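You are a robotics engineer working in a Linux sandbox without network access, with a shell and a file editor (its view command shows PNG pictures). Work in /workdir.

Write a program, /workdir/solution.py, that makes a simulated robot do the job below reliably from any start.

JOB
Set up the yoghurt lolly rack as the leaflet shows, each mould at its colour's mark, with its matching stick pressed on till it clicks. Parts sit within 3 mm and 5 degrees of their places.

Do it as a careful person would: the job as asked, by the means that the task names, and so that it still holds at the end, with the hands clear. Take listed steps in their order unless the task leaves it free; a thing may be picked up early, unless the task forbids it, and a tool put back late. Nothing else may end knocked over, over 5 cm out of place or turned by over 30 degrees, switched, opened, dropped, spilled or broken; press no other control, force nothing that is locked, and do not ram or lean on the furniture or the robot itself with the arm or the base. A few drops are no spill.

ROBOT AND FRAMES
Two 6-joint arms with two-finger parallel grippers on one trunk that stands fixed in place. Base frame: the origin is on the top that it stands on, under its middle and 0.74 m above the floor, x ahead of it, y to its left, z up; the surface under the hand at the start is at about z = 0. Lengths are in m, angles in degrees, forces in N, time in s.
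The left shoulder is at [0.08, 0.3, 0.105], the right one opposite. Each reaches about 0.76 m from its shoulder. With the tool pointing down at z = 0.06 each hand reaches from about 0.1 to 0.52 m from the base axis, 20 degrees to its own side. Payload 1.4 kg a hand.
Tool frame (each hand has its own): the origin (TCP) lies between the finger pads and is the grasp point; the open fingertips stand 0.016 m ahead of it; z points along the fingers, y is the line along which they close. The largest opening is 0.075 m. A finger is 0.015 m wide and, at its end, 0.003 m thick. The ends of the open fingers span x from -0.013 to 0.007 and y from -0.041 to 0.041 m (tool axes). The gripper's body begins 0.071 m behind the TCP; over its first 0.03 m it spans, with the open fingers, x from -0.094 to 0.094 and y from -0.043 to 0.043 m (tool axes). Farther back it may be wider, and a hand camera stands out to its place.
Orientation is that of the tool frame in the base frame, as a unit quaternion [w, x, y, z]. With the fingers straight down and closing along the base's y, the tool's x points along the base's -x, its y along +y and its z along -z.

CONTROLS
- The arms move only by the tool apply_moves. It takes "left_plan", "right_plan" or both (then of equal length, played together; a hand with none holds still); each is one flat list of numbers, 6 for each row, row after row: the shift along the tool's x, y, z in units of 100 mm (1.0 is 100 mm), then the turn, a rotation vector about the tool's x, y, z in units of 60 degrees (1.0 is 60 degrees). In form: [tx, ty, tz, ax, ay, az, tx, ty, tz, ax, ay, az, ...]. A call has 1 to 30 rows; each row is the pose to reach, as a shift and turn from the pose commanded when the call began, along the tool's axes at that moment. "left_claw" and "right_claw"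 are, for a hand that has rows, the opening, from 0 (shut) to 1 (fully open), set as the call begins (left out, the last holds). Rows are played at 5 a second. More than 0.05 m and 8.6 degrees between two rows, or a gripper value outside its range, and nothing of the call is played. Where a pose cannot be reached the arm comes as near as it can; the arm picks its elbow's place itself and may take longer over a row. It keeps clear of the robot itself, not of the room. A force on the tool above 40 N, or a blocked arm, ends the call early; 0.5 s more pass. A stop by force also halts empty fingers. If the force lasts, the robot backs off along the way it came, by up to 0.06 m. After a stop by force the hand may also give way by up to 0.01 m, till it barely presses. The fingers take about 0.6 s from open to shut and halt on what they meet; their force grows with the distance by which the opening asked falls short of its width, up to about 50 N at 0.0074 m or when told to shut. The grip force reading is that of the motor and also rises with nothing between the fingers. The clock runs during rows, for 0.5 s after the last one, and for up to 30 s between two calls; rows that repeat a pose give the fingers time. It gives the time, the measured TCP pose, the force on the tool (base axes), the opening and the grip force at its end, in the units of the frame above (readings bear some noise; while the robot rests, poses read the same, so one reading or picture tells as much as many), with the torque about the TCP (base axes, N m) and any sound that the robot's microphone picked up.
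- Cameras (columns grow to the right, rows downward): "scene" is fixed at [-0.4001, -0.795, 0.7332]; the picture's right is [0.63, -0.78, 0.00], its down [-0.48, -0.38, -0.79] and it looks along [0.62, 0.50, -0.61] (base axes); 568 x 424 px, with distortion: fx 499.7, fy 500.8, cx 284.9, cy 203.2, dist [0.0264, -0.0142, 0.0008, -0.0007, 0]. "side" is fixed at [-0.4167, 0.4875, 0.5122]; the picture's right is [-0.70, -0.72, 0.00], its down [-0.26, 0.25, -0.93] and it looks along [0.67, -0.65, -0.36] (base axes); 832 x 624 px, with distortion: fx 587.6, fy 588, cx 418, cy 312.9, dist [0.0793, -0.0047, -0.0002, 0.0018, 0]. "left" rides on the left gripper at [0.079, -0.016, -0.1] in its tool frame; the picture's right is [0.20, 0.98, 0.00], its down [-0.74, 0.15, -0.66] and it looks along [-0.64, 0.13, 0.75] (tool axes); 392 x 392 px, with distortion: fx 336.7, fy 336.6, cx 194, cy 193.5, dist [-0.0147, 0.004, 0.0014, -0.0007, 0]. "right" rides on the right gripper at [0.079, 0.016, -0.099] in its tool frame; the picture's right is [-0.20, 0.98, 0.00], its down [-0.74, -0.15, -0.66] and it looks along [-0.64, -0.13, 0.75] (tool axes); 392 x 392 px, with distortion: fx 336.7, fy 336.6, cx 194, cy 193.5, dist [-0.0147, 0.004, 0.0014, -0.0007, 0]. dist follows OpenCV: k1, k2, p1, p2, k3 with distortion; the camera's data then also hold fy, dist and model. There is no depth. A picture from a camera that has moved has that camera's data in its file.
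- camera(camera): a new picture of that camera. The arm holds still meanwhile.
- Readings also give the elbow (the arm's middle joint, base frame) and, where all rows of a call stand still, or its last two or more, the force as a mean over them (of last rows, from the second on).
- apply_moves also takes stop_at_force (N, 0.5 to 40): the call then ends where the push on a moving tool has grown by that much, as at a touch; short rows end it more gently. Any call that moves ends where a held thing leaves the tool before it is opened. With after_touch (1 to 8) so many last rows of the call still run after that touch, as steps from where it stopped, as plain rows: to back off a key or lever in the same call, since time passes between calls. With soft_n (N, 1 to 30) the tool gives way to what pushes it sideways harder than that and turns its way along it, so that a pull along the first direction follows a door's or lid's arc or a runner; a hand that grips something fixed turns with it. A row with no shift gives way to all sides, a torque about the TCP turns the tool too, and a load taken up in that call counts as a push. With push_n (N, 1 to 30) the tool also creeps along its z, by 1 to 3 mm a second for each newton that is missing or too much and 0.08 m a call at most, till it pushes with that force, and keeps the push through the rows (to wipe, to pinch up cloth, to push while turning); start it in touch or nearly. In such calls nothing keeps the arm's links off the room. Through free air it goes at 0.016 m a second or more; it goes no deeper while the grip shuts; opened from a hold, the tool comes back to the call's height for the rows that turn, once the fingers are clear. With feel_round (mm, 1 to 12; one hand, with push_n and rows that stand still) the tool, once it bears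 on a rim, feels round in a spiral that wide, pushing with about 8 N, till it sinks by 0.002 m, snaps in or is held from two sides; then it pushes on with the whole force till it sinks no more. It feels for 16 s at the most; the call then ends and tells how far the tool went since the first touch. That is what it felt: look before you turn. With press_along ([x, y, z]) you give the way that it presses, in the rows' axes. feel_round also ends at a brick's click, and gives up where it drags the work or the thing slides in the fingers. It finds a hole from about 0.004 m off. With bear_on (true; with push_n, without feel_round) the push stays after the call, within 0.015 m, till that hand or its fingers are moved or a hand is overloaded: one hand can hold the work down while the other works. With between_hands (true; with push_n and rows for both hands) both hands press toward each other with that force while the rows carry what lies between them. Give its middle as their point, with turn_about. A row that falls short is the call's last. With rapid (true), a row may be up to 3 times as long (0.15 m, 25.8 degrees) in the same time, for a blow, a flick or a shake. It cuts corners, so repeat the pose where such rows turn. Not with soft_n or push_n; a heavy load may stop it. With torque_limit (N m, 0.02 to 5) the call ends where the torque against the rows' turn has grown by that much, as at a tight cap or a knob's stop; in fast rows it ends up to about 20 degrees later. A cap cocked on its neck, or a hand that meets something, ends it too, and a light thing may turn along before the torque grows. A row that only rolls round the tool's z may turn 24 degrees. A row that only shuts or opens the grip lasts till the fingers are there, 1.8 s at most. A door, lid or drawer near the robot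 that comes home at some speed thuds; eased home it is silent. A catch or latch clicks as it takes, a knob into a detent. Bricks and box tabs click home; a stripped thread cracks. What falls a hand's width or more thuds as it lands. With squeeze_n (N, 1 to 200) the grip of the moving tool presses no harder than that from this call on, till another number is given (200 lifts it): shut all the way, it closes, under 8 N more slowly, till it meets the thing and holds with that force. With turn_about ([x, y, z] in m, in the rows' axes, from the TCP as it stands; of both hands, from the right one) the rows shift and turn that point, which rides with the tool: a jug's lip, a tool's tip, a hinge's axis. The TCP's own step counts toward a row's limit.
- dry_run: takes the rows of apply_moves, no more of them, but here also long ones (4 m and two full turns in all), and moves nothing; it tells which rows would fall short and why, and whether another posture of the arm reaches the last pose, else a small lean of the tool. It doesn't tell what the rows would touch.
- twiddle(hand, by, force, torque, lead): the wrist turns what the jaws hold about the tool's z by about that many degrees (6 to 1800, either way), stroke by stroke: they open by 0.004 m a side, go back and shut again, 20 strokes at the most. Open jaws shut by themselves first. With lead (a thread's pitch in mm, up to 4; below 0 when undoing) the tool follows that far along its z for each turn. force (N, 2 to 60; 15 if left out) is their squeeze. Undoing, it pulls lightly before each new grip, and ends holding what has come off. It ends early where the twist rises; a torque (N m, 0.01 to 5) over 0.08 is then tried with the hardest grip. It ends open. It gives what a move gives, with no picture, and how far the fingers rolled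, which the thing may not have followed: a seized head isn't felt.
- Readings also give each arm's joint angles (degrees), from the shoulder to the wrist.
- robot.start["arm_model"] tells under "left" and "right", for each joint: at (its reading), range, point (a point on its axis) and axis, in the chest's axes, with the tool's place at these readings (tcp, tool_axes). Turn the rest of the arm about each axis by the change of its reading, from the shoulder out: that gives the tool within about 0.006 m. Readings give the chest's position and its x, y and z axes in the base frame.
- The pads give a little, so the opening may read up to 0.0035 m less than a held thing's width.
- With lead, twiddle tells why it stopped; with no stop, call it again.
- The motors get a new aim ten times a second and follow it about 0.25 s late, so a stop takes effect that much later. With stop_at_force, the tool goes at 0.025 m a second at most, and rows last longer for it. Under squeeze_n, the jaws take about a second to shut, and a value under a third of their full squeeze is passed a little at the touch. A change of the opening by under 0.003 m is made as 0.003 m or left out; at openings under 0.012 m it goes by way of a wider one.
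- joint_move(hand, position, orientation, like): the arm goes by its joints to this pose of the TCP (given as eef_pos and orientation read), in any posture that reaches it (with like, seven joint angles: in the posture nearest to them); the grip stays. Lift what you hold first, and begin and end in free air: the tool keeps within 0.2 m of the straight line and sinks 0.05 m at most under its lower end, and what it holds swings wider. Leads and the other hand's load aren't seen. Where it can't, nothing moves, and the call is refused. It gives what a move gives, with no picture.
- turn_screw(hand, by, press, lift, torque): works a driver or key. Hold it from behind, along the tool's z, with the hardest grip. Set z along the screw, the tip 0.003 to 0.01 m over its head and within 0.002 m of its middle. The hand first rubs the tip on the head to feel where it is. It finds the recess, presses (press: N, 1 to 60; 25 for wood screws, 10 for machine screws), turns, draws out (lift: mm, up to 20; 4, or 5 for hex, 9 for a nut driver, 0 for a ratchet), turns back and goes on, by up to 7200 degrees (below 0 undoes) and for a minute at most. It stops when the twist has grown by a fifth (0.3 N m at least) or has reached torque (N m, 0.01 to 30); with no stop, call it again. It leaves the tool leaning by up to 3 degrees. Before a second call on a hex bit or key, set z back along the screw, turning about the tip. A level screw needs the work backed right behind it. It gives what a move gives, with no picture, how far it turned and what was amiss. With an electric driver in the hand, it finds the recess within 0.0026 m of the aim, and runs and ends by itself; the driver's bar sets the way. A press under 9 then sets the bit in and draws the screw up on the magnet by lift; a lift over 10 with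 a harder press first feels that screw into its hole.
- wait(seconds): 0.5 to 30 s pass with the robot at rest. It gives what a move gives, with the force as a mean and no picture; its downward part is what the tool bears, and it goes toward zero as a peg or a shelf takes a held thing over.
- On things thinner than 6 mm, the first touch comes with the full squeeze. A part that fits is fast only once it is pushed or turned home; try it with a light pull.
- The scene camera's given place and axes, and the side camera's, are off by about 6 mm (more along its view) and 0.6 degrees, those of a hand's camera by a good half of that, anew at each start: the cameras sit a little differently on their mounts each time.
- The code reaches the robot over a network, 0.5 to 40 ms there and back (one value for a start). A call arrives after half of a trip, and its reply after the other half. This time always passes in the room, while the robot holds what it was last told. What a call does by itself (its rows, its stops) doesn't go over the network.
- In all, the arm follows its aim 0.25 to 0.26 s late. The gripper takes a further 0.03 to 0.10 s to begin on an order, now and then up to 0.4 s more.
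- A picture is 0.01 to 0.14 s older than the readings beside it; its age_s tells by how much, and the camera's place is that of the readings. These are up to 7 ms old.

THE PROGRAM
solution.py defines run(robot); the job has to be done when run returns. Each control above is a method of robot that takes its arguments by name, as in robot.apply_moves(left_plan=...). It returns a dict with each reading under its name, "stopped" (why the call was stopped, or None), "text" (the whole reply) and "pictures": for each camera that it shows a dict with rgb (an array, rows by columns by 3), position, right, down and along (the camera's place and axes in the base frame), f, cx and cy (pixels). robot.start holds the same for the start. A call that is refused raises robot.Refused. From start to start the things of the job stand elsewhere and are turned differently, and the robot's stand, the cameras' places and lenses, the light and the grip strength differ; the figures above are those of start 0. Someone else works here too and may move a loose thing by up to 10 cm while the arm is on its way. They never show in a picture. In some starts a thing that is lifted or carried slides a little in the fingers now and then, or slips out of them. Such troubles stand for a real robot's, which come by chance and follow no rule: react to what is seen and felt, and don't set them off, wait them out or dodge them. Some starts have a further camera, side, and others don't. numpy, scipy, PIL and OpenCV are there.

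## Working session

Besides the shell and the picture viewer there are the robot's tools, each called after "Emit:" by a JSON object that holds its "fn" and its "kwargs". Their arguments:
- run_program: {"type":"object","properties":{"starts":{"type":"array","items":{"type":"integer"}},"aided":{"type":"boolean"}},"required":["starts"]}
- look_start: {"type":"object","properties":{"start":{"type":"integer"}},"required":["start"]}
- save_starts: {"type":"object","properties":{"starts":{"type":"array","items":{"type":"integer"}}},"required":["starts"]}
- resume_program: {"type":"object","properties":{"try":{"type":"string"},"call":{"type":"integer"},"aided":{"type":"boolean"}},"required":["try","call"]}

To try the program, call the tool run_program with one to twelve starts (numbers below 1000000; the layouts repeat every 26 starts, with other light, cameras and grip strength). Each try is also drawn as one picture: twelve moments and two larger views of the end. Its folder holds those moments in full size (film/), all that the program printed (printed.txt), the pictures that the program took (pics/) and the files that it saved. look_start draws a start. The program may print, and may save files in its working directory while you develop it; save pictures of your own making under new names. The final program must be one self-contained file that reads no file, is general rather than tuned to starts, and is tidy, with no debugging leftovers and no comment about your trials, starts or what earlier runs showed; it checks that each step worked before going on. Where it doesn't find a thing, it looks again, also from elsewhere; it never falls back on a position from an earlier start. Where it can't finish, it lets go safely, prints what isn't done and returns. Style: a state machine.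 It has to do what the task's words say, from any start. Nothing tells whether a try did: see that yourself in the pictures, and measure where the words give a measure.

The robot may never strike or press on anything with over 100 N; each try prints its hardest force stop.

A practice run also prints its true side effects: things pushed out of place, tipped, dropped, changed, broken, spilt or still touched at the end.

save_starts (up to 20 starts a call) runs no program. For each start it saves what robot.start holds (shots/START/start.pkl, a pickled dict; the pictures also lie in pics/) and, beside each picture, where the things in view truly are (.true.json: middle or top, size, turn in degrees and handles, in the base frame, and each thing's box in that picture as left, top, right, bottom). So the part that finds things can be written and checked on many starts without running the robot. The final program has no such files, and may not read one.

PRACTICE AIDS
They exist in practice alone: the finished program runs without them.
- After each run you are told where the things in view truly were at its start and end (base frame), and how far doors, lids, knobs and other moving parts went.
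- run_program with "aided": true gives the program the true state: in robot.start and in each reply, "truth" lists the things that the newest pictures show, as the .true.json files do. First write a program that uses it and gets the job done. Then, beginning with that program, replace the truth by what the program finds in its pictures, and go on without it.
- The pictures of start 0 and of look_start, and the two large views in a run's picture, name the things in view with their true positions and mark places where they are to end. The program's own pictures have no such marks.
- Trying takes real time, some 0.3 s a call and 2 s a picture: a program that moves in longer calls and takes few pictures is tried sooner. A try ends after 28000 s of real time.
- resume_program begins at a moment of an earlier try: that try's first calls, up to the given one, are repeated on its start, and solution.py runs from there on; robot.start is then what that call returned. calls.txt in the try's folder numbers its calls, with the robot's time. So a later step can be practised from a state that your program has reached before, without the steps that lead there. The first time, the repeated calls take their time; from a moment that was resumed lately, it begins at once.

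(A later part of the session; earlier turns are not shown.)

```bash
cd /workdir && cat src/10_geometry.py src/20_parts.py src/25_arm.py src/50_paths.py
```

```text
"""Assembles the yoghurt lolly rack: plate on its posts, five moulds, five sticks.

The arms' readings are off by degrees, so every picture of a known part also
calibrates the arm that took it. Parts are found by fitting their outlines,
grasps and paths are planned against the parts found, and a state machine
checks each step before it takes the next.
"""
import itertools

import cv2
import numpy as np

# --------------------------------------------------------------------------
# Rigid motions. Poses are 4 x 4 matrices; a twist is (rotation, shift).
# --------------------------------------------------------------------------

DEG = np.pi / 180
MM = 1e-3
X, Y, Z = 0, 1, 2


def shift(x=0.0, y=0.0, z=0.0):
    x, y, z = np.broadcast_arrays(x, y, z)
    pose = np.tile(np.eye(4), x.shape + (1, 1))
    pose[..., 0, 3], pose[..., 1, 3], pose[..., 2, 3] = x, y, z
    return pose


def turn(axis, angle):
    angle = np.asarray(angle, float)
    i, j = (axis + 1) % 3, (axis + 2) % 3
    pose = np.tile(np.eye(4), angle.shape + (1, 1))
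    pose[..., i, i] = pose[..., j, j] = np.cos(angle)
    pose[..., j, i] = np.sin(angle)
    pose[..., i, j] = -pose[..., j, i]
    return pose


def flat(x, y, yaw, z=0.0):
    return shift(x, y, z) @ turn(Z, yaw)


def inverse(pose):
    result = np.array(pose)
    result[..., :3, :3] = np.swapaxes(pose[..., :3, :3], -1, -2)
    result[..., :3, 3:] = -result[..., :3, :3] @ pose[..., :3, 3:]
    return result


def apply(pose, points):
    return np.asarray(points) @ np.swapaxes(pose[..., :3, :3], -1, -2) + (
        pose[..., None, :3, 3] if pose.ndim > 2 else pose[:3, 3])


def from_twist(twist):
    pose = shift(*twist[3:])
    pose[:3, :3] = cv2.Rodrigues(np.array(twist[:3], float))[0]
    return pose


def to_twist(pose):
    r = pose[:3, :3]
    axis = np.array([r[2, 1] - r[1, 2], r[0, 2] - r[2, 0], r[1, 0] - r[0, 1]]) / 2
    sine, cosine = np.linalg.norm(axis), (np.trace(r) - 1) / 2
    if cosine < -0.9:
        return np.r_[cv2.Rodrigues(np.array(r))[0].ravel(), pose[:3, 3]]
    return np.r_[axis * np.arctan2(sine, cosine) / max(sine, 1e-12), pose[:3, 3]]


def adjoint(pose):
    """Takes twists from the axes of `pose` to those of its parent."""
    r, (x, y, z) = pose[:3, :3], pose[:3, 3]
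    result = np.zeros((6, 6))
    result[:3, :3] = result[3:, 3:] = r
    result[3:, :3] = np.array([[0, -z, y], [z, 0, -x], [-y, x, 0]]) @ r
    return result


def difference(a, b):
    """The distance and the angle between two poses."""
    twist = to_twist(inverse(a) @ b)
    return np.linalg.norm(twist[3:]), np.linalg.norm(twist[:3])


def between(a, b, share):
    return a @ from_twist(to_twist(inverse(a) @ b) * share)


def heading(pose):
    return np.arctan2(pose[1, 0], pose[0, 0])


def spread(degrees, millimetres):
    """The six standard deviations of a twist."""
    return np.r_[np.broadcast_to(degrees, 3) * DEG, np.broadcast_to(millimetres, 3) * MM]


def ramp(value, low, high):
    return np.clip((value - low) / (high - low), 0, 1)


def unit(vectors):
    return vectors / np.maximum(np.linalg.norm(vectors, axis=-1, keepdims=True), 1e-12)



def cross(a, b):
    return a[..., [1, 2, 0]] * b[..., [2, 0, 1]] - a[..., [2, 0, 1]] * b[..., [1, 2, 0]]


def rotation_of(pose):
    return shift(*-pose[:3, 3]) @ pose


class Boxes:
    """A set of boxes with rounded corners."""

    def __init__(self, boxes):
        self.backs = inverse(np.array([pose for pose, _, _ in boxes]))
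        self.halves = np.array([half for _, half, _ in boxes])
        self.radii = np.array([radius for _, _, radius in boxes])

    def distances(self, points, chosen=slice(None)):
        """Signed distances, one row for each chosen box."""
        beyond = np.abs(apply(self.backs[chosen], points)) - self.halves[chosen, None]
        x, y, z = np.moveaxis(beyond, -1, 0)
        outside = np.sqrt(np.maximum(x, 0) ** 2 + np.maximum(y, 0) ** 2 + np.maximum(z, 0) ** 2)
        inside = np.minimum(np.maximum(np.maximum(x, y), z), 0)
        return outside + inside - self.radii[chosen, None]

    def hide(self, eye, points, margin=1 * MM):
        """Which points lie in or behind a box, as seen from the eye."""
        origins = apply(self.backs, eye[None])
        steps = apply(self.backs, points) - origins + 1e-12
        halves = (self.halves + 0.85 * self.radii[:, None] + margin)[:, None] * np.sign(steps)
        enter, leave = ((-halves - origins) / steps).max(-1), ((halves - origins) / steps).min(-1)
        return ((enter < leave) & (enter < 1) & (enter > 0)).any(0)


# --------------------------------------------------------------------------
# The parts, drawn in millimetres. x is a part's long side and z points up.
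# --------------------------------------------------------------------------

COLOURS = ("pink", "orange", "yellow", "brown", "blue")  # along the plate's x
PITCH = 64 * MM
SLOTS = {colour: (index - 2) * PITCH for index, colour in enumerate(COLOURS)}
PLATE_ON_REST, PLATE_ON_POSTS, PLATE_THICKNESS = 14 * MM, 50 * MM, 8 * MM
POCKET_FLOOR = 6 * MM
MOULD_HEIGHT = 85 * MM
BLOCK_HEIGHT = 56 * MM
PLUG_DEPTH = 6.5 * MM
LEAFLET_LEAN = 30 * DEG
SHEET = shift(z=5 * MM) @ turn(X, np.pi / 2 - LEAFLET_LEAN) @ shift(y=0.1485)  # in the leaflet
HALF_TURN = turn(Z, np.pi)


def box(size, centre, lean=0.0, radius=0.0):
    """A box with rounded corners: its pose, its half sizes and its radius."""
    return turn(X, lean) @ shift(*np.multiply(centre, MM)), np.multiply(size, MM / 2), radius * MM


def corners_of(part):
    pose, half, _ = part
    return apply(pose, half * list(itertools.product((-1, 1), repeat=3)))


def ring(length, width, radius, z, steps=4):
    angles = (np.arange(4)[:, None] + np.linspace(0, 1, steps)) * np.pi / 2
    corners = np.array([(1, 1), (-1, 1), (-1, -1), (1, -1)])[:, None] * [
        length / 2 - radius, width / 2 - radius]
    points = (corners + radius * np.stack([np.cos(angles), np.sin(angles)], -1)).reshape(-1, 2)
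    return np.c_[points, np.full(len(points), z)] * MM


def beads(start, end, count):
    """A row of balls (x, y, z, radius)."""
    return np.linspace(start, end, count) * MM


def mirrored(balls, *axes):
    for axis in axes:
        balls = np.vstack([balls, balls * np.where(np.arange(4) == axis, -1, 1)])
    return np.unique(balls, axis=0)


BOXES = {
    "mould": [box((43, 23, 42), (0, 0, 21)), box((48.5, 27.2, 43), (0, 0, 63.5))],
    "stick": [box((55.6, 34.3, 3.6), (0, 0, 1.8)), box((44, 21, 6.5), (0, 0, -3.25)),
              box((12, 3.4, 50), (0, 0, -30.6)), box((21, 7.7, 36), (0, 0, 21.5))],
    "plate": [box((374, 58, 8), (0, 0, 4))],
    "base": [box((380, 90, 6), (0, 0, 3)), box((320, 40, 14), (0, 0, 7))]
            + [box(size, (x, 0, size[2] / 2)) for x in (-174, 174)
               for size in ((18, 18, 50), (8, 8, 66))],
    "rest": [box((10, 80, 14), (x, 0, 7)) for x in (-97, 97)],
    "block": [box((150, 190, 56), (0, 0, 28))],
    "leaflet": [box((420, 40, 297), (0, 20, 148.5), lean=-LEAFLET_LEAN),
                box((420, 150, 60), (0, 118, 30)), box((4000, 400, 4000), (0, 400, 0))],
}

BALLS = {
    "mould": mirrored(np.vstack([beads((9, 0, 10, 10), (11, 0, 72, 13.5), 6),
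                                 beads((21, 10, 82, 3), (15.5, 6.5, 3, 3), 2)]), X, Y),
    "stick": mirrored(np.vstack([beads((24, 13, 1.8, 3), (0, 14, 1.8, 3), 3),
                                 beads((25, 0, 1.8, 3), (14, 0, -1, 6), 2),
                                 beads((3, 0, -12, 3), (2, 0, -53, 3), 5),
                                 beads((6, 0, 12, 4), (6, 0, 35.5, 4), 3)]), X, Y),
    "plate": mirrored(np.vstack([beads((0, y, 4, 4), (183, y, 4, 4), 14)
                                 for y in (0, 12, 25)]), X, Y),
}

# Convex pieces, whose joint outline is what a camera sees of a part.
PIECES = {
    "mould": [np.vstack([ring(37.4, 19.4, 5, 0), ring(48.5, 27.2, 6.9, 84.6)])],
    "stick": [np.vstack([ring(55.6, 34.3, 8.2, 0), ring(55.6, 34.3, 8.2, 3.6)]),
              np.vstack([ring(44.9, 21.9, 4, 0), ring(39.3, 18.5, 4, -6.5)]),
              np.vstack([ring(12.1, 3.4, 1.5, 0, 2), ring(12.1, 3.4, 1.5, -51.6, 2),
                         ring(8, 2.4, 1, -55.6, 2)]),
              np.vstack([ring(18.1, 7.9, 2.5, 3.6, 3), ring(21.9, 7.7, 2.5, 35.4, 3),
                         ring(15.6, 6.3, 2, 39.5, 3)])],
}

MARKS = {colour: [ring(53, 13, 0, 8, 1) + [x, 0.0216, 0],
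                  np.vstack([ring(53, 1, 0, z, 1) for z in (0, 8)]) + [x, -0.029, 0]]
         for colour, x in SLOTS.items()}

FINGER = np.array([(4.8, 0.3, 16.3), (5.9, 2.6, 15.8), (-6.5, -0.2, 14.9), (8.9, -0.1, 8.3),
                   (6.1, 7.3, -11.2), (-25.9, 0.7, -7.3), (10.2, 4.3, -68), (5.3, 25.3, -54.5),
                   (-67.1, 2.7, -54.4), (4.4, 25.5, -68)]) * MM


def finger_pieces(gap):
    fingers = [(FINGER + [0, gap / 2, 0]) * [1, side, 1] for side in (1, -1)]
    return [piece for finger in fingers for piece in (finger[:6], finger[3:])]


# The camera pole in the middle of the robot, and the foot of each arm.
STAND = [box((0, 50, 110), (0, 0, 0), radius=52),
         (turn(Y, -21 * DEG) @ shift(z=0.5), np.array([0, 0, 0.42]), 0.035)]
FOOT = [box((0, 0, 120), (0, 0, 20), radius=42), box((80, 200, 6), (0, 0, 3)),
        box((0, 0, 0), (0, 0, 98), radius=65)]


# --------------------------------------------------------------------------
# An arm: its ideal kinematics, its errors, and the room that it takes up.
# --------------------------------------------------------------------------

UPPER_ARM, FOREARM, WRIST = 0.264, (-0.06, 0.245), 0.074
SHOULDER = (0.02, 0.105)
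AXES = (Z, Y, Y, Y, X, Z)
LINKS = (shift(), shift(SHOULDER[0], 0, SHOULDER[1]), shift(z=UPPER_ARM),
         shift(FOREARM[0], 0, FOREARM[1]), shift(z=WRIST), shift(), shift(0.044, 0, 0.1663))
LOWER_LIMITS = np.array([-145, -86, 5, -87, -87, -117]) * DEG
UPPER_LIMITS = np.array([145, 116, 172, 87, 87, 117]) * DEG
STRAIGHT_ELBOW = 8 * DEG - np.arctan2(*FOREARM)
MASSES = ((1, 1.47, (0, 0, 0.132)), (2, 0.98, (-0.03, 0, 0.122)), (3, 0.47, (0, 0, 0.059)),
          (5, 1.05, (0.002, 0, 0.045)))  # link, kg, centre
OPEN = 0.075

# An arm's errors: a twist before each joint and before the tool, the camera's
# place on its mount, each joint's give under load, and the first joint's play.
TWISTS, MOUNT, GIVE, PLAY, ERROR_COUNT = slice(0, 42), slice(42, 48), slice(48, 54), 54, 55
USUAL_ERRORS = np.r_[np.zeros(48), np.array([0, 0.02, 0.2, 0.2, 0.8, 0, -0.08]) * DEG]
ERROR_SPREAD = np.r_[
    spread((0.7, 0.7, 2.2), (2, 2, 2)), np.tile(spread((0.4, 2.2, 0.4), 1.5), 3),
    spread((2.2, 0.4, 0.4), 1.5), spread((0.4, 0.4, 2.2), 1.5), spread(0.2, 1),
    spread(0.5, (3, 3, 5)), np.array([0.001, 0.08, 0.2, 0.3, 0.5, 0.3, 0.06]) * DEG]

# Balls that cover the links, and the hand in the tool's axes, with some room to spare.
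LINK_BALLS = (
    (1, np.vstack([beads((0, 0, 0, 42), 0, 1), beads((0, 0, 53, 52), (0, 0, 264, 52), 5)])),
    (2, np.vstack([beads((-52, 0, 5, 54), (-60, 0, 200, 42), 5), beads((-60, 0, 245, 48), 0, 1)])),
    (3, np.vstack([beads((0, 0, 74, 41), (-60, 0, 74, 41), 3), beads((-45, 0, 30, 35), 0, 1)])),
    (6, np.vstack([beads((-44, 0, -135, 35), (-44, 0, -108, 35), 2), beads((0, 0, -125, 11), (50, 0, -112, 11), 3),
                   beads((-80, 0, -97, 20), 0, 1)]
        + [beads((x, -41, -78, 11), (x, 41, -78, 11), 5) for x in (-85, -57, -30, -5)])),
)
CAMERA_BALL = 24 * MM
COARSE_BALLS = (*LINK_BALLS[:3], (6, np.array([(-44, 0, -90, 75), (79, 0, -99, 40), (-10, 0, -25, 65)]) * MM))
COARSE_RADII = np.concatenate([balls[:, 3] for _, balls in COARSE_BALLS])
FINGER_BALLS = np.vstack([
    beads((3.5, 1.6, 14.5, 1.7), (-6, 1.6, 14.5, 1.7), 3), beads((6, 2.3, 7, 2.5), (5, 3.6, -10, 3.8), 4),
    beads((-11, 2, 6, 2.2), (-25, 2.8, -11, 3), 3), beads((-33, 4, -22, 4), (-62, 7, -50, 8), 4),
    beads((1, 5, -20, 6), (-4, 9, -46, 10), 3), beads((-17, 4, -24, 5), (-33, 8, -44, 9), 2),
    beads((-4, 12, -61, 12), (-78, 12, -61, 12), 5), beads((-89, 5, -58, 5.5), (-89, 17, -58, 5.5), 2)])
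ROUGH_HAND = np.array([(0, 0, 5, 13), (-12, 0, -16, 20), (-8, 0, -48, 28), (-50, 0, -52, 28), (-15, 0, -85, 42),
                       (-70, 0, -85, 42), (-44, 0, -160, 50), (35, 0, -115, 14), (79, 0, -99, 28)]) * MM
HAND_EXTREMES = mirrored(np.array([(0, 0, 15, 1), (79, 0, -99, 14), (-89, 20, -58, 6), (-80, 0, -97, 20),
                                   (-85, 41, -78, 11), (-5, 41, -78, 11)]) * MM, Y)


def finger_balls(gap):
    return mirrored(FINGER_BALLS + [0, gap / 2, 0, 0], Y)


def slack(q):
    """How far postures are from the ends of the joints' ranges."""
    nearest = np.minimum(q - LOWER_LIMITS, UPPER_LIMITS - q).min(-1)
    return np.minimum(nearest, (q[..., 2] - STRAIGHT_ELBOW) / 2)


def beside_upper_arm(frames, balls):
    """How far balls in the tool's axes are from the axis of the upper arm."""
    x, y, z = np.moveaxis(apply(inverse(frames[1]) @ frames[6], balls[:, :3]), -1, 0)
    return (np.sqrt(x ** 2 + y ** 2 + (z - np.clip(z, 0, UPPER_ARM)) ** 2) - balls[:, 3]).min(-1)


def camera_pose(picture):
    left, _, right = np.linalg.svd(np.array([picture[axis] for axis in ("right", "down", "along")]).T)
    pose = shift(*picture["position"])
    pose[:3, :3] = left @ right
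    return pose


class Arm:
    """Joint angles are those that the motors read; poses are true ones."""

    def __init__(self, side, start):
        self.side = side
        self.foot = shift(*start["arm_model"][side]["point"][0][:2])
        self.swing_sign = start["arm_model"][side]["axis"][0][Z]
        self.given_mount = inverse(self.read_pose(start)) @ camera_pose(start["pictures"][side])
        self.q, self.sweep = np.zeros(6), 0.0
        self.held = None
        self.offering = None  # the grasp and the grip in which it holds a part out for the other hand
        self.strain = np.zeros(6)  # by how much its joints have been told to press on
        self.set_errors(USUAL_ERRORS)
        self.read(start)

    def set_errors(self, errors):
        self.errors = errors
        twists = errors[TWISTS].reshape(-1, 6)
        self.links = [link @ from_twist(twist) for link, twist in zip(LINKS, twists)]
        self.offsets = twists[np.arange(6), AXES]
        self.mount = self.given_mount @ from_twist(errors[MOUNT])

    def read_pose(self, reply):
        w, *vector = reply[self.side + "_orientation"]
        rotation = unit(np.array(vector)) * 2 * np.arctan2(np.linalg.norm(vector), w)
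        return from_twist(np.r_[rotation, reply[self.side + "_eef_pos"]])

    def read(self, reply):
        self.reading = self.read_pose(reply)
        q = self.ideal_angles(self.reading, self.swing_sign * reply[self.side + "_joint angles"][0] * DEG)
        if abs(q[0] - self.q[0]) > 0.3 * DEG:
            self.sweep = np.sign(q[0] - self.q[0])
        self.q = q
        self.gap = reply[self.side + "_finger_gap"]
        self.force = np.array(reply[self.side + "_contact_force"])

    def chain(self, q, links):
        frames, frame = [], self.foot
        for index, axis in enumerate(AXES):
            frame = frame @ links[index] @ turn(axis, q[..., index])
            frames.append(frame)
        return frames + [frame @ links[-1]]

    def ideal_pose(self, q):
        return self.chain(q, LINKS)[-1]

    def ideal_angles(self, pose, known_swing=None):
        """Closed-form inverse kinematics; an arm that falls short has a straight elbow."""
        wrist = inverse(self.foot) @ pose @ inverse(LINKS[-1])
        swing = np.arctan2(wrist[..., Y, 3], wrist[..., X, 3])
        if known_swing is not None and np.cos(swing - known_swing) < 0:  # the wrist is behind the axis
            swing -= np.copysign(np.pi, swing)
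        local = turn(Z, -swing) @ wrist
        lean = -np.arcsin(np.clip(local[..., 1, 2], -1, 1))
        pitch = np.arctan2(local[..., 0, 2], local[..., 2, 2]) % (2 * np.pi)
        rest = turn(X, -lean) @ turn(Y, -pitch) @ local
        out = local[..., X, 3] - SHOULDER[0] - WRIST * np.sin(pitch)
        up = local[..., Z, 3] - SHOULDER[1] - WRIST * np.cos(pitch)
        forearm = np.hypot(*FOREARM)
        bend = np.arccos(np.clip((out ** 2 + up ** 2 - UPPER_ARM ** 2 - forearm ** 2)
                                 / (2 * UPPER_ARM * forearm), -1, 1))
        shoulder = np.arctan2(out, up) - np.arctan2(forearm * np.sin(bend),
                                                    UPPER_ARM + forearm * np.cos(bend))
        elbow = bend - np.arctan2(*FOREARM)
        return np.stack([swing, shoulder, elbow, pitch - shoulder - elbow, lean,
                         np.arctan2(rest[..., 1, 0], rest[..., 0, 0])], -1)

    def loads(self, q):
        """The torque of gravity about each joint."""
        frames = self.chain(q, LINKS)
        torques = np.zeros(np.shape(q))
        for link, mass, centre in MASSES:
            point = frames[link] @ np.r_[centre, 1]
            for joint in range(1, link + 1):
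                lever, axis = point - frames[joint][..., 3], frames[joint][..., AXES[joint]]
                torques[..., joint] += 9.81 * mass * (lever[..., 0] * axis[..., 1]
                                                      - lever[..., 1] * axis[..., 0])
        return torques

    def frames(self, q, sweep=0.0, loads=None):
        bent = q + self.errors[GIVE] * (self.loads(q) if loads is None else loads)
        bent[..., 0] += self.errors[PLAY] * sweep
        return self.chain(bent, self.links)

    def pose(self, q=None):
        return (self.frames(self.q, self.sweep) if q is None else self.frames(q))[-1]

    def angles(self, pose, rounds=2):
        """The readings at which the tool truly has this pose, and whether it can."""
        aim = self.ideal_angles(pose)
        q = aim - self.offsets
        for _ in range(rounds):
            step = aim - self.ideal_angles(self.pose(q))
            q = q + step / np.maximum(1, np.abs(step).max(-1, keepdims=True) / 0.1)
            q += np.maximum(STRAIGHT_ELBOW - 3 * DEG - q[..., 2:3], 0) * [0, -0.5, 1, -0.5, 0, 0]
        return q, (slack(q) > 0) & (aim[..., 2] > STRAIGHT_ELBOW)

    def camera_jacobian(self, q, sweep, loads):
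        """The camera's true pose, and how it moves in its own axes with each error."""
        frames = self.frames(q, sweep, loads)
        camera = frames[-1] @ self.mount
        back = inverse(camera)
        blocks = [adjoint(back @ frame @ link) for frame, link in zip([self.foot] + frames, self.links)]
        joints = np.stack([block[:, axis] for block, axis in zip(blocks, AXES)], 1)
        return camera, np.hstack(blocks + [np.eye(6), joints * loads, joints[:, :1] * sweep])

    def bodies(self, gap):
        """The groups of balls that make up the arm, each with the link that carries it."""
        camera = np.r_[self.given_mount[:3, 3], CAMERA_BALL][None]
        return [*LINK_BALLS, (6, camera), (6, finger_balls(gap))]

    def centres(self, q):
        """Where the coarse balls are in these postures."""
        frames = self.frames(q)
        return np.concatenate([apply(frames[link], balls[:, :3]) for link, balls in COARSE_BALLS], -2)

    def boxes(self, q=None):
        """The arm as it stands, or in this posture."""
        frames = self.frames(self.q if q is None else q)
        return [(shift(*centre), np.zeros(3), radius) for link, balls in self.bodies(self.gap)
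                for centre, radius in zip(apply(frames[link], balls[:, :3]), balls[:, 3])]

    def distances(self, postures, other, route):
        """For each of its postures, how near the other arm comes along a route."""
        apart = self.centres(postures)[:, :, None, None] - other.centres(route)
        return (np.linalg.norm(apart, axis=-1) - COARSE_RADII[:, None, None] - COARSE_RADII).min((1, 2, 3))


# --------------------------------------------------------------------------
# Room to move in, paths through it, and postures to look from.
# --------------------------------------------------------------------------

HOME = np.array([0, -30, 98, 78, 0, 0]) * DEG  # drawn in, high up
PARKED = np.array([(swing, *shape, 0, 0) for swing in range(-125, 126, 25)
                   for shape in ((-30, 98, 78), (-48, 118, 70), (-15, 45, 70))]) * DEG
JOINT_REACH = np.array([0.4, 0.5, 0.4, 0.25, 0.18, 0.1])  # how far each joint swings the hand
TABLE = box((6000, 6000, 100), (0, 0, -50))
ROOMY = 30 * MM  # clearances are not measured beyond this
MARGIN = 15 * MM  # what a path keeps from all things, except near its ends
WRIST_AHEAD = 30 * MM  # of the first axis, on which the arm cannot be steered
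UPPER_ARM_RADIUS = 40 * MM
TALLEST_PART = 0.105  # what stands on the table stays below this
FENCE = 0.245  # an arm stays this near to its foot until the leaflet and the wall are known


class Space:
    """The clearance of an arm with this opening, and with a load (balls in the tool's axes)."""

    def __init__(self, world, arm, gap, load=None, but=(), more=(), alone=False):
        self.arm, self.fenced, other = arm, world.leaflet.place is None, world.other(arm)
        shunned = STAND[1:] + ([] if self.fenced else world.leaflet.boxes()[2:])
        boxes = world.boxes(but, arm) + [TABLE, *more]
        if other.offering:
            boxes += other.boxes()
        elif not alone:
            shunned += other.boxes() + (other.held.boxes() if other.held else [])
        boxes += [(pose, half, radius + 0.015) for pose, half, radius in shunned]
        self.boxes = Boxes(boxes + [(arm.foot @ pose, half, radius) for pose, half, radius in FOOT])
        self.bodies = arm.bodies(gap) + ([] if load is None else [(6, load)])
        self.floor = -1.0

    def clearance(self, q):
        frames = self.arm.frames(q)
        room = np.minimum(ROOMY, (inverse(frames[0]) @ frames[4])[:, X, 3] - WRIST_AHEAD)
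        for link, balls in self.bodies:
            middle = balls[:, :3].mean(0)
            extent = (np.linalg.norm(balls[:, :3] - middle, axis=1) + balls[:, 3]).max()
            points, radii = apply(frames[link], balls[:, :3]), balls[:, 3]
            near = self.boxes.distances(points.mean(1)) < extent + ROOMY
            near[-len(FOOT):] &= link > 1
            chosen, postures = np.nonzero(near)
            np.minimum.at(room, postures, (self.boxes.distances(points[postures], chosen) - radii).min(1))
            if link == 6:
                room = np.minimum(room, beside_upper_arm(frames, balls) - UPPER_ARM_RADIUS)
                room = np.minimum(room, (points[..., 2] - radii).min(1) - self.floor)
            if self.fenced:
                out = np.linalg.norm(points[..., :2] - self.arm.foot[:2, 3], axis=-1) + radii
                room = np.minimum(room, FENCE + 0.015 - out.max(1))
        return room

    def lowest(self, q):
        """The height of the lowest point of the hand and its load."""
        pose = self.arm.pose(q)
        return np.min([(apply(pose, balls[:, :3])[..., 2] - balls[:, 3]).min(-1)
                       for link, balls in self.bodies if link == 6], 0)

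    def free(self, a, b, margin):
        """Whether the straight way between two postures keeps a margin, which is a function of them."""
        line = postures_along([a, b], 0.012)
        return all((self.clearance(part) > margin(part)).all() for part in (line[2::5], line) if len(part))

    def path(self, start, goal):
        """Postures from start to goal, above the parts and roomy if that can be done; None if there are none."""
        ends = np.array([start, goal])
        room, floor = self.clearance(ends) - 1.5 * MM, min(TALLEST_PART, self.lowest(ends).min() - MARGIN - 3 * MM)
        found = None
        for self.floor, widening, most in ((floor, 0.15, MARGIN), (-1.0, 0.15, MARGIN), (-1.0, 0.02, MARGIN / 3)):
            known = {}

            def margin(q):
                return np.minimum(most, (room + widening * travel(q[:, None], ends)).min(1))

            def passable(a, b):
                key = a.tobytes() + b.tobytes()
                if key not in known:
                    known[key] = self.free(a, b, margin)
                return known[key]

            likely = (route for route in likely_routes(start, goal) if all(map(passable, route, route[1:])))
            found = found or next(likely, None) or explore(start, goal, passable)
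        return found

    def hover(self, pose, height):
        """A roomy posture about this far above or behind a pose, from which it is a short way in."""
        outward = np.arctan2(*(pose[:2, 3] - self.arm.foot[:2, 3])[::-1])
        at = flat(*pose[:2, 3], outward, pose[2, 3])
        poses = np.array([shift(z=height * share * up) @ at @ turn(Y, -lean * DEG) @ inverse(at)
                          @ pose @ shift(z=-height * share * (1 - up))
                          for share in (1, 0.6, 0.3) for lean in (0, 8, 18) for up in (1, 0.5, 0)])
        goal, _ = self.arm.angles(pose)
        q, possible = self.arm.angles(poses)
        room = np.where(possible, self.clearance(q), -1)
        margin = min(self.clearance(goal[None])[0] - 1.5 * MM, 5 * MM)
        for index in np.argsort(-np.minimum(room, 18 * MM) + np.arange(len(q)) * 1e-4):
            if room[index] > margin and self.free(q[index], goal, lambda _: margin):
                return q[index]
        return goal

    def aside(self, pose):
        """The roomiest posture a hand's width to the side of a pose."""
        poses = np.array([shift(z=up) @ pose @ shift(y=side) for up in (0, 0.04) for side in (0.08, -0.08)] + [pose])
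        q, possible = self.arm.angles(poses)
        return q[np.where(possible, np.minimum(self.clearance(q), MARGIN), -1).argmax()]


def travel(a, b):
    """About how far the hand goes between two postures."""
    return np.linalg.norm((a - b) * JOINT_REACH, axis=-1)


def postures_along(route, step):
    return np.vstack([np.linspace(a, b, int(travel(a, b) / step) + 2) for a, b in zip(route, route[1:])])


def likely_routes(start, goal):
    """The straight way and those that draw the arm in, the shortest first."""
    ups = [[end + share * np.r_[0, HOME[1:4] - end[1:4], 0, 0] for share in (0.15, 0.4, 1)]
           + [np.r_[end[0], HOME[1:]]] for end in (start, goal)]
    vias = [[]] + [[via] for via in ups[0] + ups[1]] + [[a, b] for a in ups[0] for b in ups[1]]
    return sorted(([start, *via, goal] for via in vias), key=lambda route: sum(map(travel, route, route[1:])))


def explore(start, goal, passable):
    """Grows a tree of postures from either end till they meet; returns the route, cut short, or None."""
    middle, trees = (start + goal + np.r_[start[0] + goal[0], 2 * HOME[1:]]) / 4, ([[start]], [[goal]])
    aims = np.clip(np.random.default_rng(0).normal(middle, 0.6, (300, 6)), LOWER_LIMITS, UPPER_LIMITS)
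    for index, aim in enumerate(aims):
        tree, other = trees[index % 2], trees[1 - index % 2]
        branch = tree[travel(np.array([branch[-1] for branch in tree]), aim).argmin()]
        q = branch[-1] + (aim - branch[-1]) * min(1, (0.15, 0.08, 0.03)[index % 3] / travel(branch[-1], aim))
        if not passable(branch[-1], q):
            continue
        tree.append(branch + [q])
        meeting = other[travel(np.array([branch[-1] for branch in other]), q).argmin()]
        if passable(q, meeting[-1]):
            return cut_short((tree[-1] + meeting[::-1])[::-1 if index % 2 else 1], passable)
    return None


def cut_short(route, passable):
    if len(route) < 3:
        return route
    farthest = next((index for index in range(len(route) - 1, 1, -1) if passable(route[0], route[index])), 1)
    return route[:1] + cut_short(route[farthest:], passable)


class Outlooks:
    """Many postures of an arm from which its camera looks at the table."""

    def __init__(self, world, arm):
        random = np.random.default_rng(1)
        q = random.uniform(LOWER_LIMITS, UPPER_LIMITS, (150000, 6))
        q[:, 1] = random.uniform(-55, 55, len(q)) * DEG
        q[:, 3] = random.uniform(115, 200, len(q)) * DEG - q[:, 1] - q[:, 2]
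        q = q[np.abs(q[:, 3]) < UPPER_LIMITS[3]]
        cameras = arm.ideal_pose(q) @ arm.given_mount
        q = q[(cameras[:, 2, 2] < -0.5) & (cameras[:, 2, 3] > 0.17)]
        self.fenced = q[Space(world, arm, OPEN, alone=True).clearance(q) > 15 * MM]
        self.free = np.vstack([self.fenced[:1000], q[:5000]])

    @staticmethod
    def quality(view, cameras, points):
        """How well each camera pose would show each point, from 0 to 1, if nothing is in between."""
        seen = apply(inverse(cameras), points)
        pixels, distance = view.project(seen), np.linalg.norm(seen, axis=-1)
        clear = cv2.distanceTransform(np.pad(~view.covered, 1).astype(np.uint8), cv2.DIST_L2, 3)[1:-1, 1:-1]
        around = clear[view.index(pixels)] * distance / view.focal[0] * (seen[..., 2] > 0.08)
        steep = (cameras[:, None, 2, 3] - points[:, 2]) / distance
        return ramp(around, 0.015, 0.05) * ramp(distance, 1.0, 0.25) * ramp(steep, 0.25, 0.75)
```

```bash
cd /workdir && cat src/40_world.py; cat b.sh feas.sh dev/hooks.py dev/h1.py dev/h3.py
```

```text
# --------------------------------------------------------------------------
# What is known of the room. The arms' errors and the places of the things are
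# adjusted together, so that they explain all pictures taken so far.
# --------------------------------------------------------------------------

LEVEL = spread((0.1, 0.1, 30), (50, 50, 0.2))  # how well a resting place is known, in room axes
ROUGHLY_LEVEL = spread((4, 4, 30), (50, 50, 2))
PICTURE_NOISE = spread(0.12, 0.4)  # of an arm's pose, beyond its modelled errors
FIT_NOISE = spread(0.12, 0.15)
NUDGE = spread(0.5, 0.8)  # what a thing may have moved by unnoticed
JUST_PUT = spread((2, 2, 3), (2, 2, 3))
PUSHED = spread((4, 4, 6), (6, 6, 4))
# How well a grip is known, in the tool's axes: once seen, just taken, and after a slip.
HOLDS = (spread(0.15, 0.15), spread((0.8, 1.5, 0.8), (0.8, 0.5, 0.8)), spread((5, 10, 5), (6, 1, 7)))
PICTURES_KEPT = 18
SURELY_GONE = 3  # misses


class Place:
    """Where a thing rests for a while. Its twists are in room axes, about its origin."""

    def __init__(self, pose, doubt):
        self.pose, self.first_guess, self.doubt = pose, pose, doubt
        self.columns = None

    def drift(self):
        turned = to_twist(self.pose @ inverse(self.first_guess))[:3]
        return np.r_[turned, self.pose[:3, 3] - self.first_guess[:3, 3]]


class Thing:
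    def __init__(self, kind, colour=None):
        self.kind, self.colour = kind, colour
        self.name = f"{colour} {kind}" if colour else kind
        self.model = model_of(kind, colour)
        self.place = None  # while it rests somewhere known
        self.holder = self.grasp = None  # while it is held: the arm, and the grasp that it took
        self.grip = None  # its pose in the tool's axes
        self.fit = None  # the latest good one
        self.misses = 0  # how many pictures in a row should have shown it, and did not
        self.fitted = False  # it sits where it belongs
        self.clicked = False  # a stick has snapped onto its mould

    @property
    def pose(self):
        return self.holder.pose() @ self.grip if self.holder else self.place.pose

    @property
    def lost(self):
        return self.misses >= (SURELY_GONE if self.fitted else 1)

    @property
    def missing(self):
        return not self.holder and (self.lost or not self.place)

    def shown_in(self, view):
        return self.fit is not None and self.fit.view is view

    def seen_in(self, view):
        """Its pose as this view shows it, or else as all views do."""
        return self.fit.room_pose() if self.shown_in(view) else self.pose

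    def boxes(self, pose=None):
        pose = self.pose if pose is None else pose
        return [(pose @ part, half, radius) for part, half, radius in BOXES[self.kind]]


class World:
    def __init__(self, start):
        self.arms = [Arm(side, start) for side in ("left", "right")]
        self.plate, self.base, self.rest, self.block, self.leaflet = (
            Thing(kind) for kind in ("plate", "base", "rest", "block", "leaflet"))
        self.moulds = [Thing("mould", colour) for colour in COLOURS]
        self.sticks = [Thing("stick", colour) for colour in COLOURS]
        self.things = [self.plate, self.base, self.rest, self.block, self.leaflet,
                       *self.moulds, *self.sticks]
        for index, arm in enumerate(self.arms):
            arm.columns = np.arange(ERROR_COUNT) + index * ERROR_COUNT
        self.views, self.places = [], []
        self.covariance = np.diag(np.tile(ERROR_SPREAD, 2) ** 2)

    def put(self, thing, pose, doubt, fit=None):
        """Gives a thing a new place, near this pose and as the fit shows it."""
        former, thing.place, thing.fit, thing.misses = thing.place, Place(pose, doubt), None, 0
        thing.place.columns = len(self.covariance) + np.arange(6)
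        self.places.append(thing.place)
        self.covariance = np.pad(self.covariance, (0, 6))
        self.covariance[-6:, -6:] = np.diag(np.minimum(doubt, spread(4, 5)) ** 2)
        if fit:
            thing.place.pose, thing.fit = fit.room_pose(), fit
            self.record(fit, thing.place)
            self.adjust(2)
        if thing is self.plate and thing.fitted:  # the rack moves as a whole
            for part in [self.base] + [part for part in self.moulds + self.sticks if part.fitted]:
                self.put(part, thing.pose @ inverse(former.pose) @ part.pose, JUST_PUT)

    def support_of(self, thing):
        if thing.kind == "stick":
            return self.moulds[COLOURS.index(thing.colour)]
        return self.plate if thing.kind == "mould" else self.base

    def goals(self, thing):
        """The poses in which a part sits as the leaflet shows."""
        support = self.support_of(thing)
        support = self.goals(support)[0] if thing.clicked else support.pose
        if thing.kind == "plate":
            goal = support @ shift(z=PLATE_ON_POSTS)
            return [goal if goal[:3, X] @ self.leaflet.pose[:3, X] > 0 else goal @ HALF_TURN]
        goal = support @ (shift(z=MOULD_HEIGHT) if thing.kind == "stick"
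                          else shift(SLOTS[thing.colour], 0, POCKET_FLOOR - PLATE_ON_POSTS))
        return [goal, goal @ HALF_TURN]

    def nearest_goal(self, thing):
        return min(self.goals(thing), key=lambda goal: difference(goal, thing.pose)[1])

    def buried(self, thing):
        """Whether a thing is mostly hidden by the part that has been put on it."""
        return any((part.fitted or part.clicked) and self.support_of(part) is thing
                   for part in (self.plate, *self.sticks))

    def other(self, arm):
        return self.arms[arm is self.arms[0]]

    def take(self, thing, arm, grasp, grip):
        arm.held, thing.holder, thing.grasp, thing.place = thing, arm, grasp, None
        thing.grip, thing.fit, thing.misses, thing.fitted, arm.offering = grip, None, 0, False, None

    def let_go(self, thing, pose, doubt=JUST_PUT, fit=None):
        thing.holder.held, thing.holder = None, None
        self.put(thing, pose, doubt, fit)

    def hold_out(self, thing, view):
        """From now on a held part counts as resting in the air, where this view shows it."""
        thing.holder.offering = thing.grasp, thing.grip
        self.let_go(thing, thing.pose, PUSHED, thing.fit if thing.shown_in(view) else None)

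    def aim_error(self, view):
        """How far off the direction of a view may be."""
        slopes, columns = view.jacobian[:3], view.arm.columns
        return np.sqrt(np.trace(slopes @ self.covariance[np.ix_(columns, columns)] @ slopes.T))

    def on_table(self, points):
        depth = apply(inverse(self.leaflet.pose), points)[..., 1] if self.leaflet.place else 0
        return (depth < 0.22) & (depth > -0.65) & self.within_reach(points[..., :2], 0.85)

    def promise(self, points):
        """How likely a thing is to lie at each of these points: most of all in the open, near the rack."""
        if not self.leaflet.place:
            return np.ones(len(points))
        furniture = [part for thing in (self.leaflet, self.block) if thing.place for part in thing.boxes()]
        free = Boxes(furniture).distances(points).min(0) > 0
        nearness = ramp(np.linalg.norm(points - self.rest.pose[:3, 3], axis=1), 0.75, 0.5)
        return self.on_table(points) * (0.05 + 0.95 * free * nearness)

    def within_reach(self, spots, reach):
        return np.min([np.linalg.norm(spots - arm.foot[:2, 3], axis=-1) for arm in self.arms], 0) < reach

    def boxes(self, but=(), mover=None):
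        """The room's furniture, the robot's stand, and all things at rest."""
        boxes = STAND + [(arm.foot @ pose, half, radius) for arm in self.arms if arm is not mover
                         for pose, half, radius in FOOT]
        return boxes + [part for thing in self.things if thing.place and thing not in but
                        for part in thing.boxes()]

    def blockers(self, view, thing):
        but = (thing, self.rest, self.base) if thing is self.plate else (thing,)
        held = view.arm.held.boxes() if view.arm.held not in (None, thing) else []
        return Boxes(self.boxes(but) + held + view.arm_boxes)

    def slopes(self, view, pose):
        """How a pose in the view changes with the camera's twist and with that of its place."""
        return -adjoint(inverse(pose) @ view.pose), adjoint(inverse(rotation_of(pose)))

    def fit_at(self, view, thing, pose, doubt=None):
        """Fits a thing at its place or, given a doubt, at a pose that is only supposed."""
        by_camera, by_place = self.slopes(view, pose)
        slopes, columns = by_camera @ view.jacobian, view.arm.columns
        if doubt is None:
            slopes, columns, doubt = np.c_[slopes, by_place], np.r_[columns, thing.place.columns], NUDGE
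        covariance = (slopes @ self.covariance[np.ix_(columns, columns)] @ slopes.T
                      + by_camera * PICTURE_NOISE ** 2 @ by_camera.T + by_place * doubt ** 2 @ by_place.T)
        return Fit(view, thing.model, inverse(view.pose) @ pose, covariance,
                   self.blockers(view, thing), self.coloured(view, thing.colour, thing))

    def coloured(self, view, colour, but=None):
        """The pixels in which the known things of a colour should show."""
        mask = np.zeros(view.size[::-1], np.uint8)
        for thing in self.things:
            if colour and thing is not but and (thing.holder or thing.place and not thing.lost):
                pieces = MARKS[colour] if thing is self.plate else PIECES[thing.kind] if thing.colour == colour else []
                mask |= shadow(view, thing.pose, pieces) if pieces else 0
        return mask

    def fit_held(self, view, thing, grip, doubt):
        slopes = adjoint(inverse(grip))
        return Fit(view, thing.model, inverse(view.arm.mount) @ grip, slopes * doubt ** 2 @ slopes.T,
                   self.blockers(view, thing), self.coloured(view, thing.colour, thing), bool(thing.colour))

    def sight_held(self, view, thing):
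        """Fits the thing in the hand that took the picture, supposing no more slip than it takes."""
        *fits, slipped = (self.fit_held(view, thing, thing.grip, doubt) for doubt in HOLDS[thing.fit is None:])
        best = max(fit.share for fit in fits)
        fit = next((fit for fit in fits if fit.good(max(best - 0.12, 0.45))), fits[-1])
        if slipped.good(max(0.7, fit.share + 0.2) if fit.good(0.45) else 0.6):
            fit = slipped
        thing.misses = int(fit.absent() and slipped.absent())
        if fit.good(0.6 if fit.lenient else 0.5):
            thing.fit, thing.grip = fit, view.arm.mount @ fit.pose
        return fit

    def add_view(self, picture, arm):
        view = View(picture, arm, self.other(arm).boxes() + arm.boxes()[:len(LINK_BALLS[0][1])])
        earlier = [other for other in self.views if other.arm is arm and abs(other.gap - view.gap) < 0.02]
        self.views.append(view)
        for old in self.views[:-PICTURES_KEPT]:
            old.forget_picture()
        if arm.held is None and len(earlier) < 4:
            columns, slopes = arm.columns[MOUNT], adjoint(arm.mount)
            covariance = slopes @ self.covariance[np.ix_(columns, columns)] @ slopes.T
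            fit = Fit(view, Outline(finger_pieces(view.gap), "dark"), inverse(arm.mount),
                      covariance + np.diag(spread(0.3, 0.5) ** 2))
            if fit.good(0.45):
                self.record(fit, None)
                self.adjust()
        view.cover_gripper()
        self.mask_wood(view)
        return view

    def mask_wood(self, view):
        for thing in (self.block, self.rest):
            if thing.place:
                view.discount_wood(shadow(view, shift(), [corners_of(part) for part in thing.boxes()]))

    def record(self, fit, place):
        """Keeps a fit of the thing at this place, or of the fingers, for the adjustment."""
        noise = FIT_NOISE * (1 if place else 3)
        blur = np.eye(6) + fit.root[:, :6] * noise ** 2 @ fit.root[:, :6].T
        root = np.linalg.solve(np.linalg.cholesky(blur), fit.root)
        fit.view.sightings.append((place, inverse(fit.pose), root))
        fit.view.weight = None

    def sight(self, view, thing):
        """Looks for a thing at its place; returns the fit, good or not."""
        fit = self.fit_at(view, thing, thing.place.pose)
        if fit.good() and not any(place is thing.place for place, _, _ in view.sightings):
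            self.record(fit, thing.place)
            thing.fit, thing.misses = fit, 0
        return fit

    def update(self, view):
        """Fits the things that a new view should show."""
        if view.arm.held:
            self.sight_held(view, view.arm.held)
        fits = {}
        for thing in self.things:
            if thing.place and thing.model and not self.buried(thing):
                fits[thing] = self.sight(view, thing)
                if fits[thing].good() and self.aim_error(view) > 0.7 * DEG:
                    self.adjust(2)
        for thing, fit in fits.items():
            if not fit.good(0.7) and not self.follow(view, thing, fit):
                thing.misses += fit.absent()
        if view.sightings:
            self.adjust()

    def follow(self, view, thing, fit):
        """Moves a thing to where a close view shows it far better than at its place."""
        awaited = view.arm.held and self.support_of(view.arm.held) is thing
        if thing is self.leaflet or thing.colour and thing.fitted and not awaited:
            return False
        if thing is self.plate and any(part.fitted and part.shown_in(view) for part in self.moulds + self.sticks):
            return False
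        if fit.count < 50 or fit.pose[2, 3] > 0.35 or self.aim_error(view) > 0.4 * DEG:
            return False
        on_the_level = thing.place.doubt is LEVEL or not thing.colour
        doubt = LEVEL if on_the_level else PUSHED
        wider = self.fit_at(view, thing, thing.pose, np.minimum(doubt, PUSHED))
        better = wider.good(max(0.75, fit.share + 0.25 if fit.surprise < 5 else 0)) and wider.count >= 50
        if better:
            view.sightings = [sighting for sighting in view.sightings if sighting[0] is not thing.place]
            self.put(thing, thing.pose, doubt, wider)
        return better

    def equations(self, view):
        """A view's whitened misfits, their slopes, and the unknowns that these belong to."""
        count = len(view.sightings)
        misfits, slopes = np.zeros(6 * count), np.zeros((6 * count, ERROR_COUNT + 6 * count))
        shared, columns = np.zeros((6 * count, 6)), [view.arm.columns]
        for index, (place, back, root) in enumerate(view.sightings):
            rows = slice(6 * index, 6 * index + 6)
            if place:
                by_camera, by_place = self.slopes(view, place.pose)
                pose, shared[rows] = inverse(view.pose) @ place.pose, root[:, :6] @ by_camera
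                slopes[rows, :ERROR_COUNT] = shared[rows] @ view.jacobian
                slopes[rows, ERROR_COUNT + rows.start:][:, :6] = root[:, :6] @ by_place
            else:
                pose = inverse(view.arm.mount)
                slopes[rows, MOUNT] = -root[:, :6] @ adjoint(view.arm.mount)
            columns.append(place.columns if place else np.full(6, -1))
            misfits[rows] = root @ np.r_[to_twist(back @ pose), 1]
        whiten = np.linalg.inv(np.linalg.cholesky(np.eye(6 * count) + shared * PICTURE_NOISE ** 2 @ shared.T))
        columns = np.concatenate(columns)
        return whiten @ misfits, whiten @ slopes[:, columns >= 0], columns[columns >= 0]

    def adjust(self, rounds=1):
        doubts = np.concatenate([ERROR_SPREAD] * 2 + [place.doubt for place in self.places])
        for _ in range(rounds):
            drifts = [arm.errors - USUAL_ERRORS for arm in self.arms] + [p.drift() for p in self.places]
            normal, gradient = np.diag(doubts ** -2.0), np.concatenate(drifts) / doubts ** 2
            for view in self.views:
                if view.sightings:
                    misfits, slopes, columns = self.equations(view)
                    view.weight = 1 / (1 + np.mean(misfits ** 2) / 4) if view.weight else 1.0
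                    normal[np.ix_(columns, columns)] += view.weight * slopes.T @ slopes
                    gradient[columns] += view.weight * slopes.T @ misfits
            self.covariance = np.linalg.inv(normal)
            step = -self.covariance @ gradient
            for arm in self.arms:
                arm.set_errors(arm.errors + step[arm.columns])
            for place in self.places:
                place.pose = shift(*place.pose[:3, 3]) @ from_twist(step[place.columns]) @ rotation_of(place.pose)
            for view in self.views:
                view.refresh()
cd /workdir && python build.py dev/snap.py dev/hooks.py && python dev/lint.py
cd /workdir; (python dev/feas.py $(seq 0 2 25) > tmp/f0.txt 2>&1 &  python dev/feas.py $(seq 1 2 25) > tmp/f1.txt 2>&1; wait); cat tmp/f0.txt tmp/f1.txt | sort -n


# ---- development only: everything goes to files, little to the reply ----
import pickle, time, traceback, os, builtins
_T = open('trace.txt', 'w'); _LOG = []; _JOB = []
def print(*a):
    builtins.print(len(_LOG) - 1, *a, file=_T, flush=True)
_now = lambda: len(_LOG) - 1
class Logged:
    def __init__(s, robot):
        s.robot, s.start, s.Refused = robot, robot.start, robot.Refused; _LOG.append(('start', {}, robot.start))
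    def __getattr__(s, name):
        f = getattr(s.robot, name)
        def call(**k):
            r = f(**k); c = dict(r)
            c['pictures'] = {n: {**p, 'rgb': cv2.imencode('.png', np.ascontiguousarray(p['rgb']))[1]} for n, p in r.get('pictures', {}).items()}
            _LOG.append((name, k, c)); return r
        return call
def _wrap(name):
    f = getattr(Job, name)
    def g(s):
        print('>', name, s.thing and s.thing.name, s.arm and s.arm.side[0], _LOG[-1][2].get('time_s')); return f(s)
    g.__name__ = name; setattr(Job, name, g)
for _n in 'survey locate reach take carry align lower ease loosen press release recover inspect finish shuffle'.split():
    if hasattr(Job, _n): _wrap(_n)
def run(robot):
    r = Logged(robot); t = time.time(); c = time.process_time(); job = None
    try: job = Job(r); job.run()
    except Exception: print(traceback.format_exc()); builtins.print(traceback.format_exc()[-400:])
    finally:
        pickle.dump(_LOG, open('log.pkl', 'wb')); pickle.dump(_SNAP, open('snap.pkl', 'wb'))
        builtins.print('fitted', job and sum(t.fitted for t in job.world.things), 'calls', len(_LOG), 'wall %.0f cpu %.0f' % (time.time() - t, time.process_time() - c))
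exec(open('/workdir/dev/feas.py').read().split("if __name__")[0])
def ready(s,sign=1):
    w=true_world(s,sign)
    for th in [w.plate]+w.moulds:w.put(th,goals_of(w,th)[0],LEVEL);th.fitted=True
    return w
def desc(g):return (g['pose'][:3,3]*1000).round(),g['pose'][:3,2].round(1),'x',g['pose'][:3,0].round(1),round(g['width']*1000)
if __name__=='__main__':
    w=ready(8);th=min(w.sticks,key=lambda t:t.pose[1,3]);G=goals_of(w,th);print(th.pose[:3,3],G[0][:3,3])
    P=Planner(w,th);F=np.min([P.placings(g) for g in G],0);print('finals',(F+P.fees).min(1),np.isfinite(F).sum(1))
    cost,arm,g,to=P.plan(G);pose=th.pose@g['pose']
    for k in range(3):
        print(cost,arm.side,desc(g),to is None or to[:3,3])
        w.take(th,arm,g,inverse(g['pose']));arm.q=arm.angles(pose)[0];arm.gap=g['width']
        cost,taker,g,to=Planner(w,th).plan(G)
        if not np.isfinite(cost):print('none');break
        w.let_go(th,to)
        if taker is arm:break
        arm=taker;pose=to@g['pose']
exec(open('/workdir/dev/h1.py').read().split('\nif __name__')[0])
w=ready(11);rng=np.random.default_rng(0)
for th in w.sticks:
    if th.pose[0,3]<.65:continue
    print(th.pose[:3,3]);P=Planner(w,th)
    for op in (8,14,24,34):
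        res=[]
        for it in range(60):
            ang=rng.normal(size=(2,len(P.grasps)))*rng.choice([18,28])*DEG;sk=turn(X,ang[0])@turn(Z,ang[1])
            c=P.costs(th.pose,.012,op*MM,P.fees,sk)[1]
            res+=[(np.hypot(*ang[:,i])/DEG,c[i],i,ang[:,i]/DEG) for i in np.flatnonzero(np.isfinite(c))]
        res.sort(key=lambda r:r[0]/6+r[1]);print(' opening',op,len(res))
        for r in res[:3]:print('    skew %.0f cost %.1f'%r[:2],r[3].round(),desc(P.grasps[r[2]])[::4],'tool z',(th.pose@P.grasps['pose'][r[2]]@turn(X,r[3][0]*DEG))[:3,2].round(2))
```

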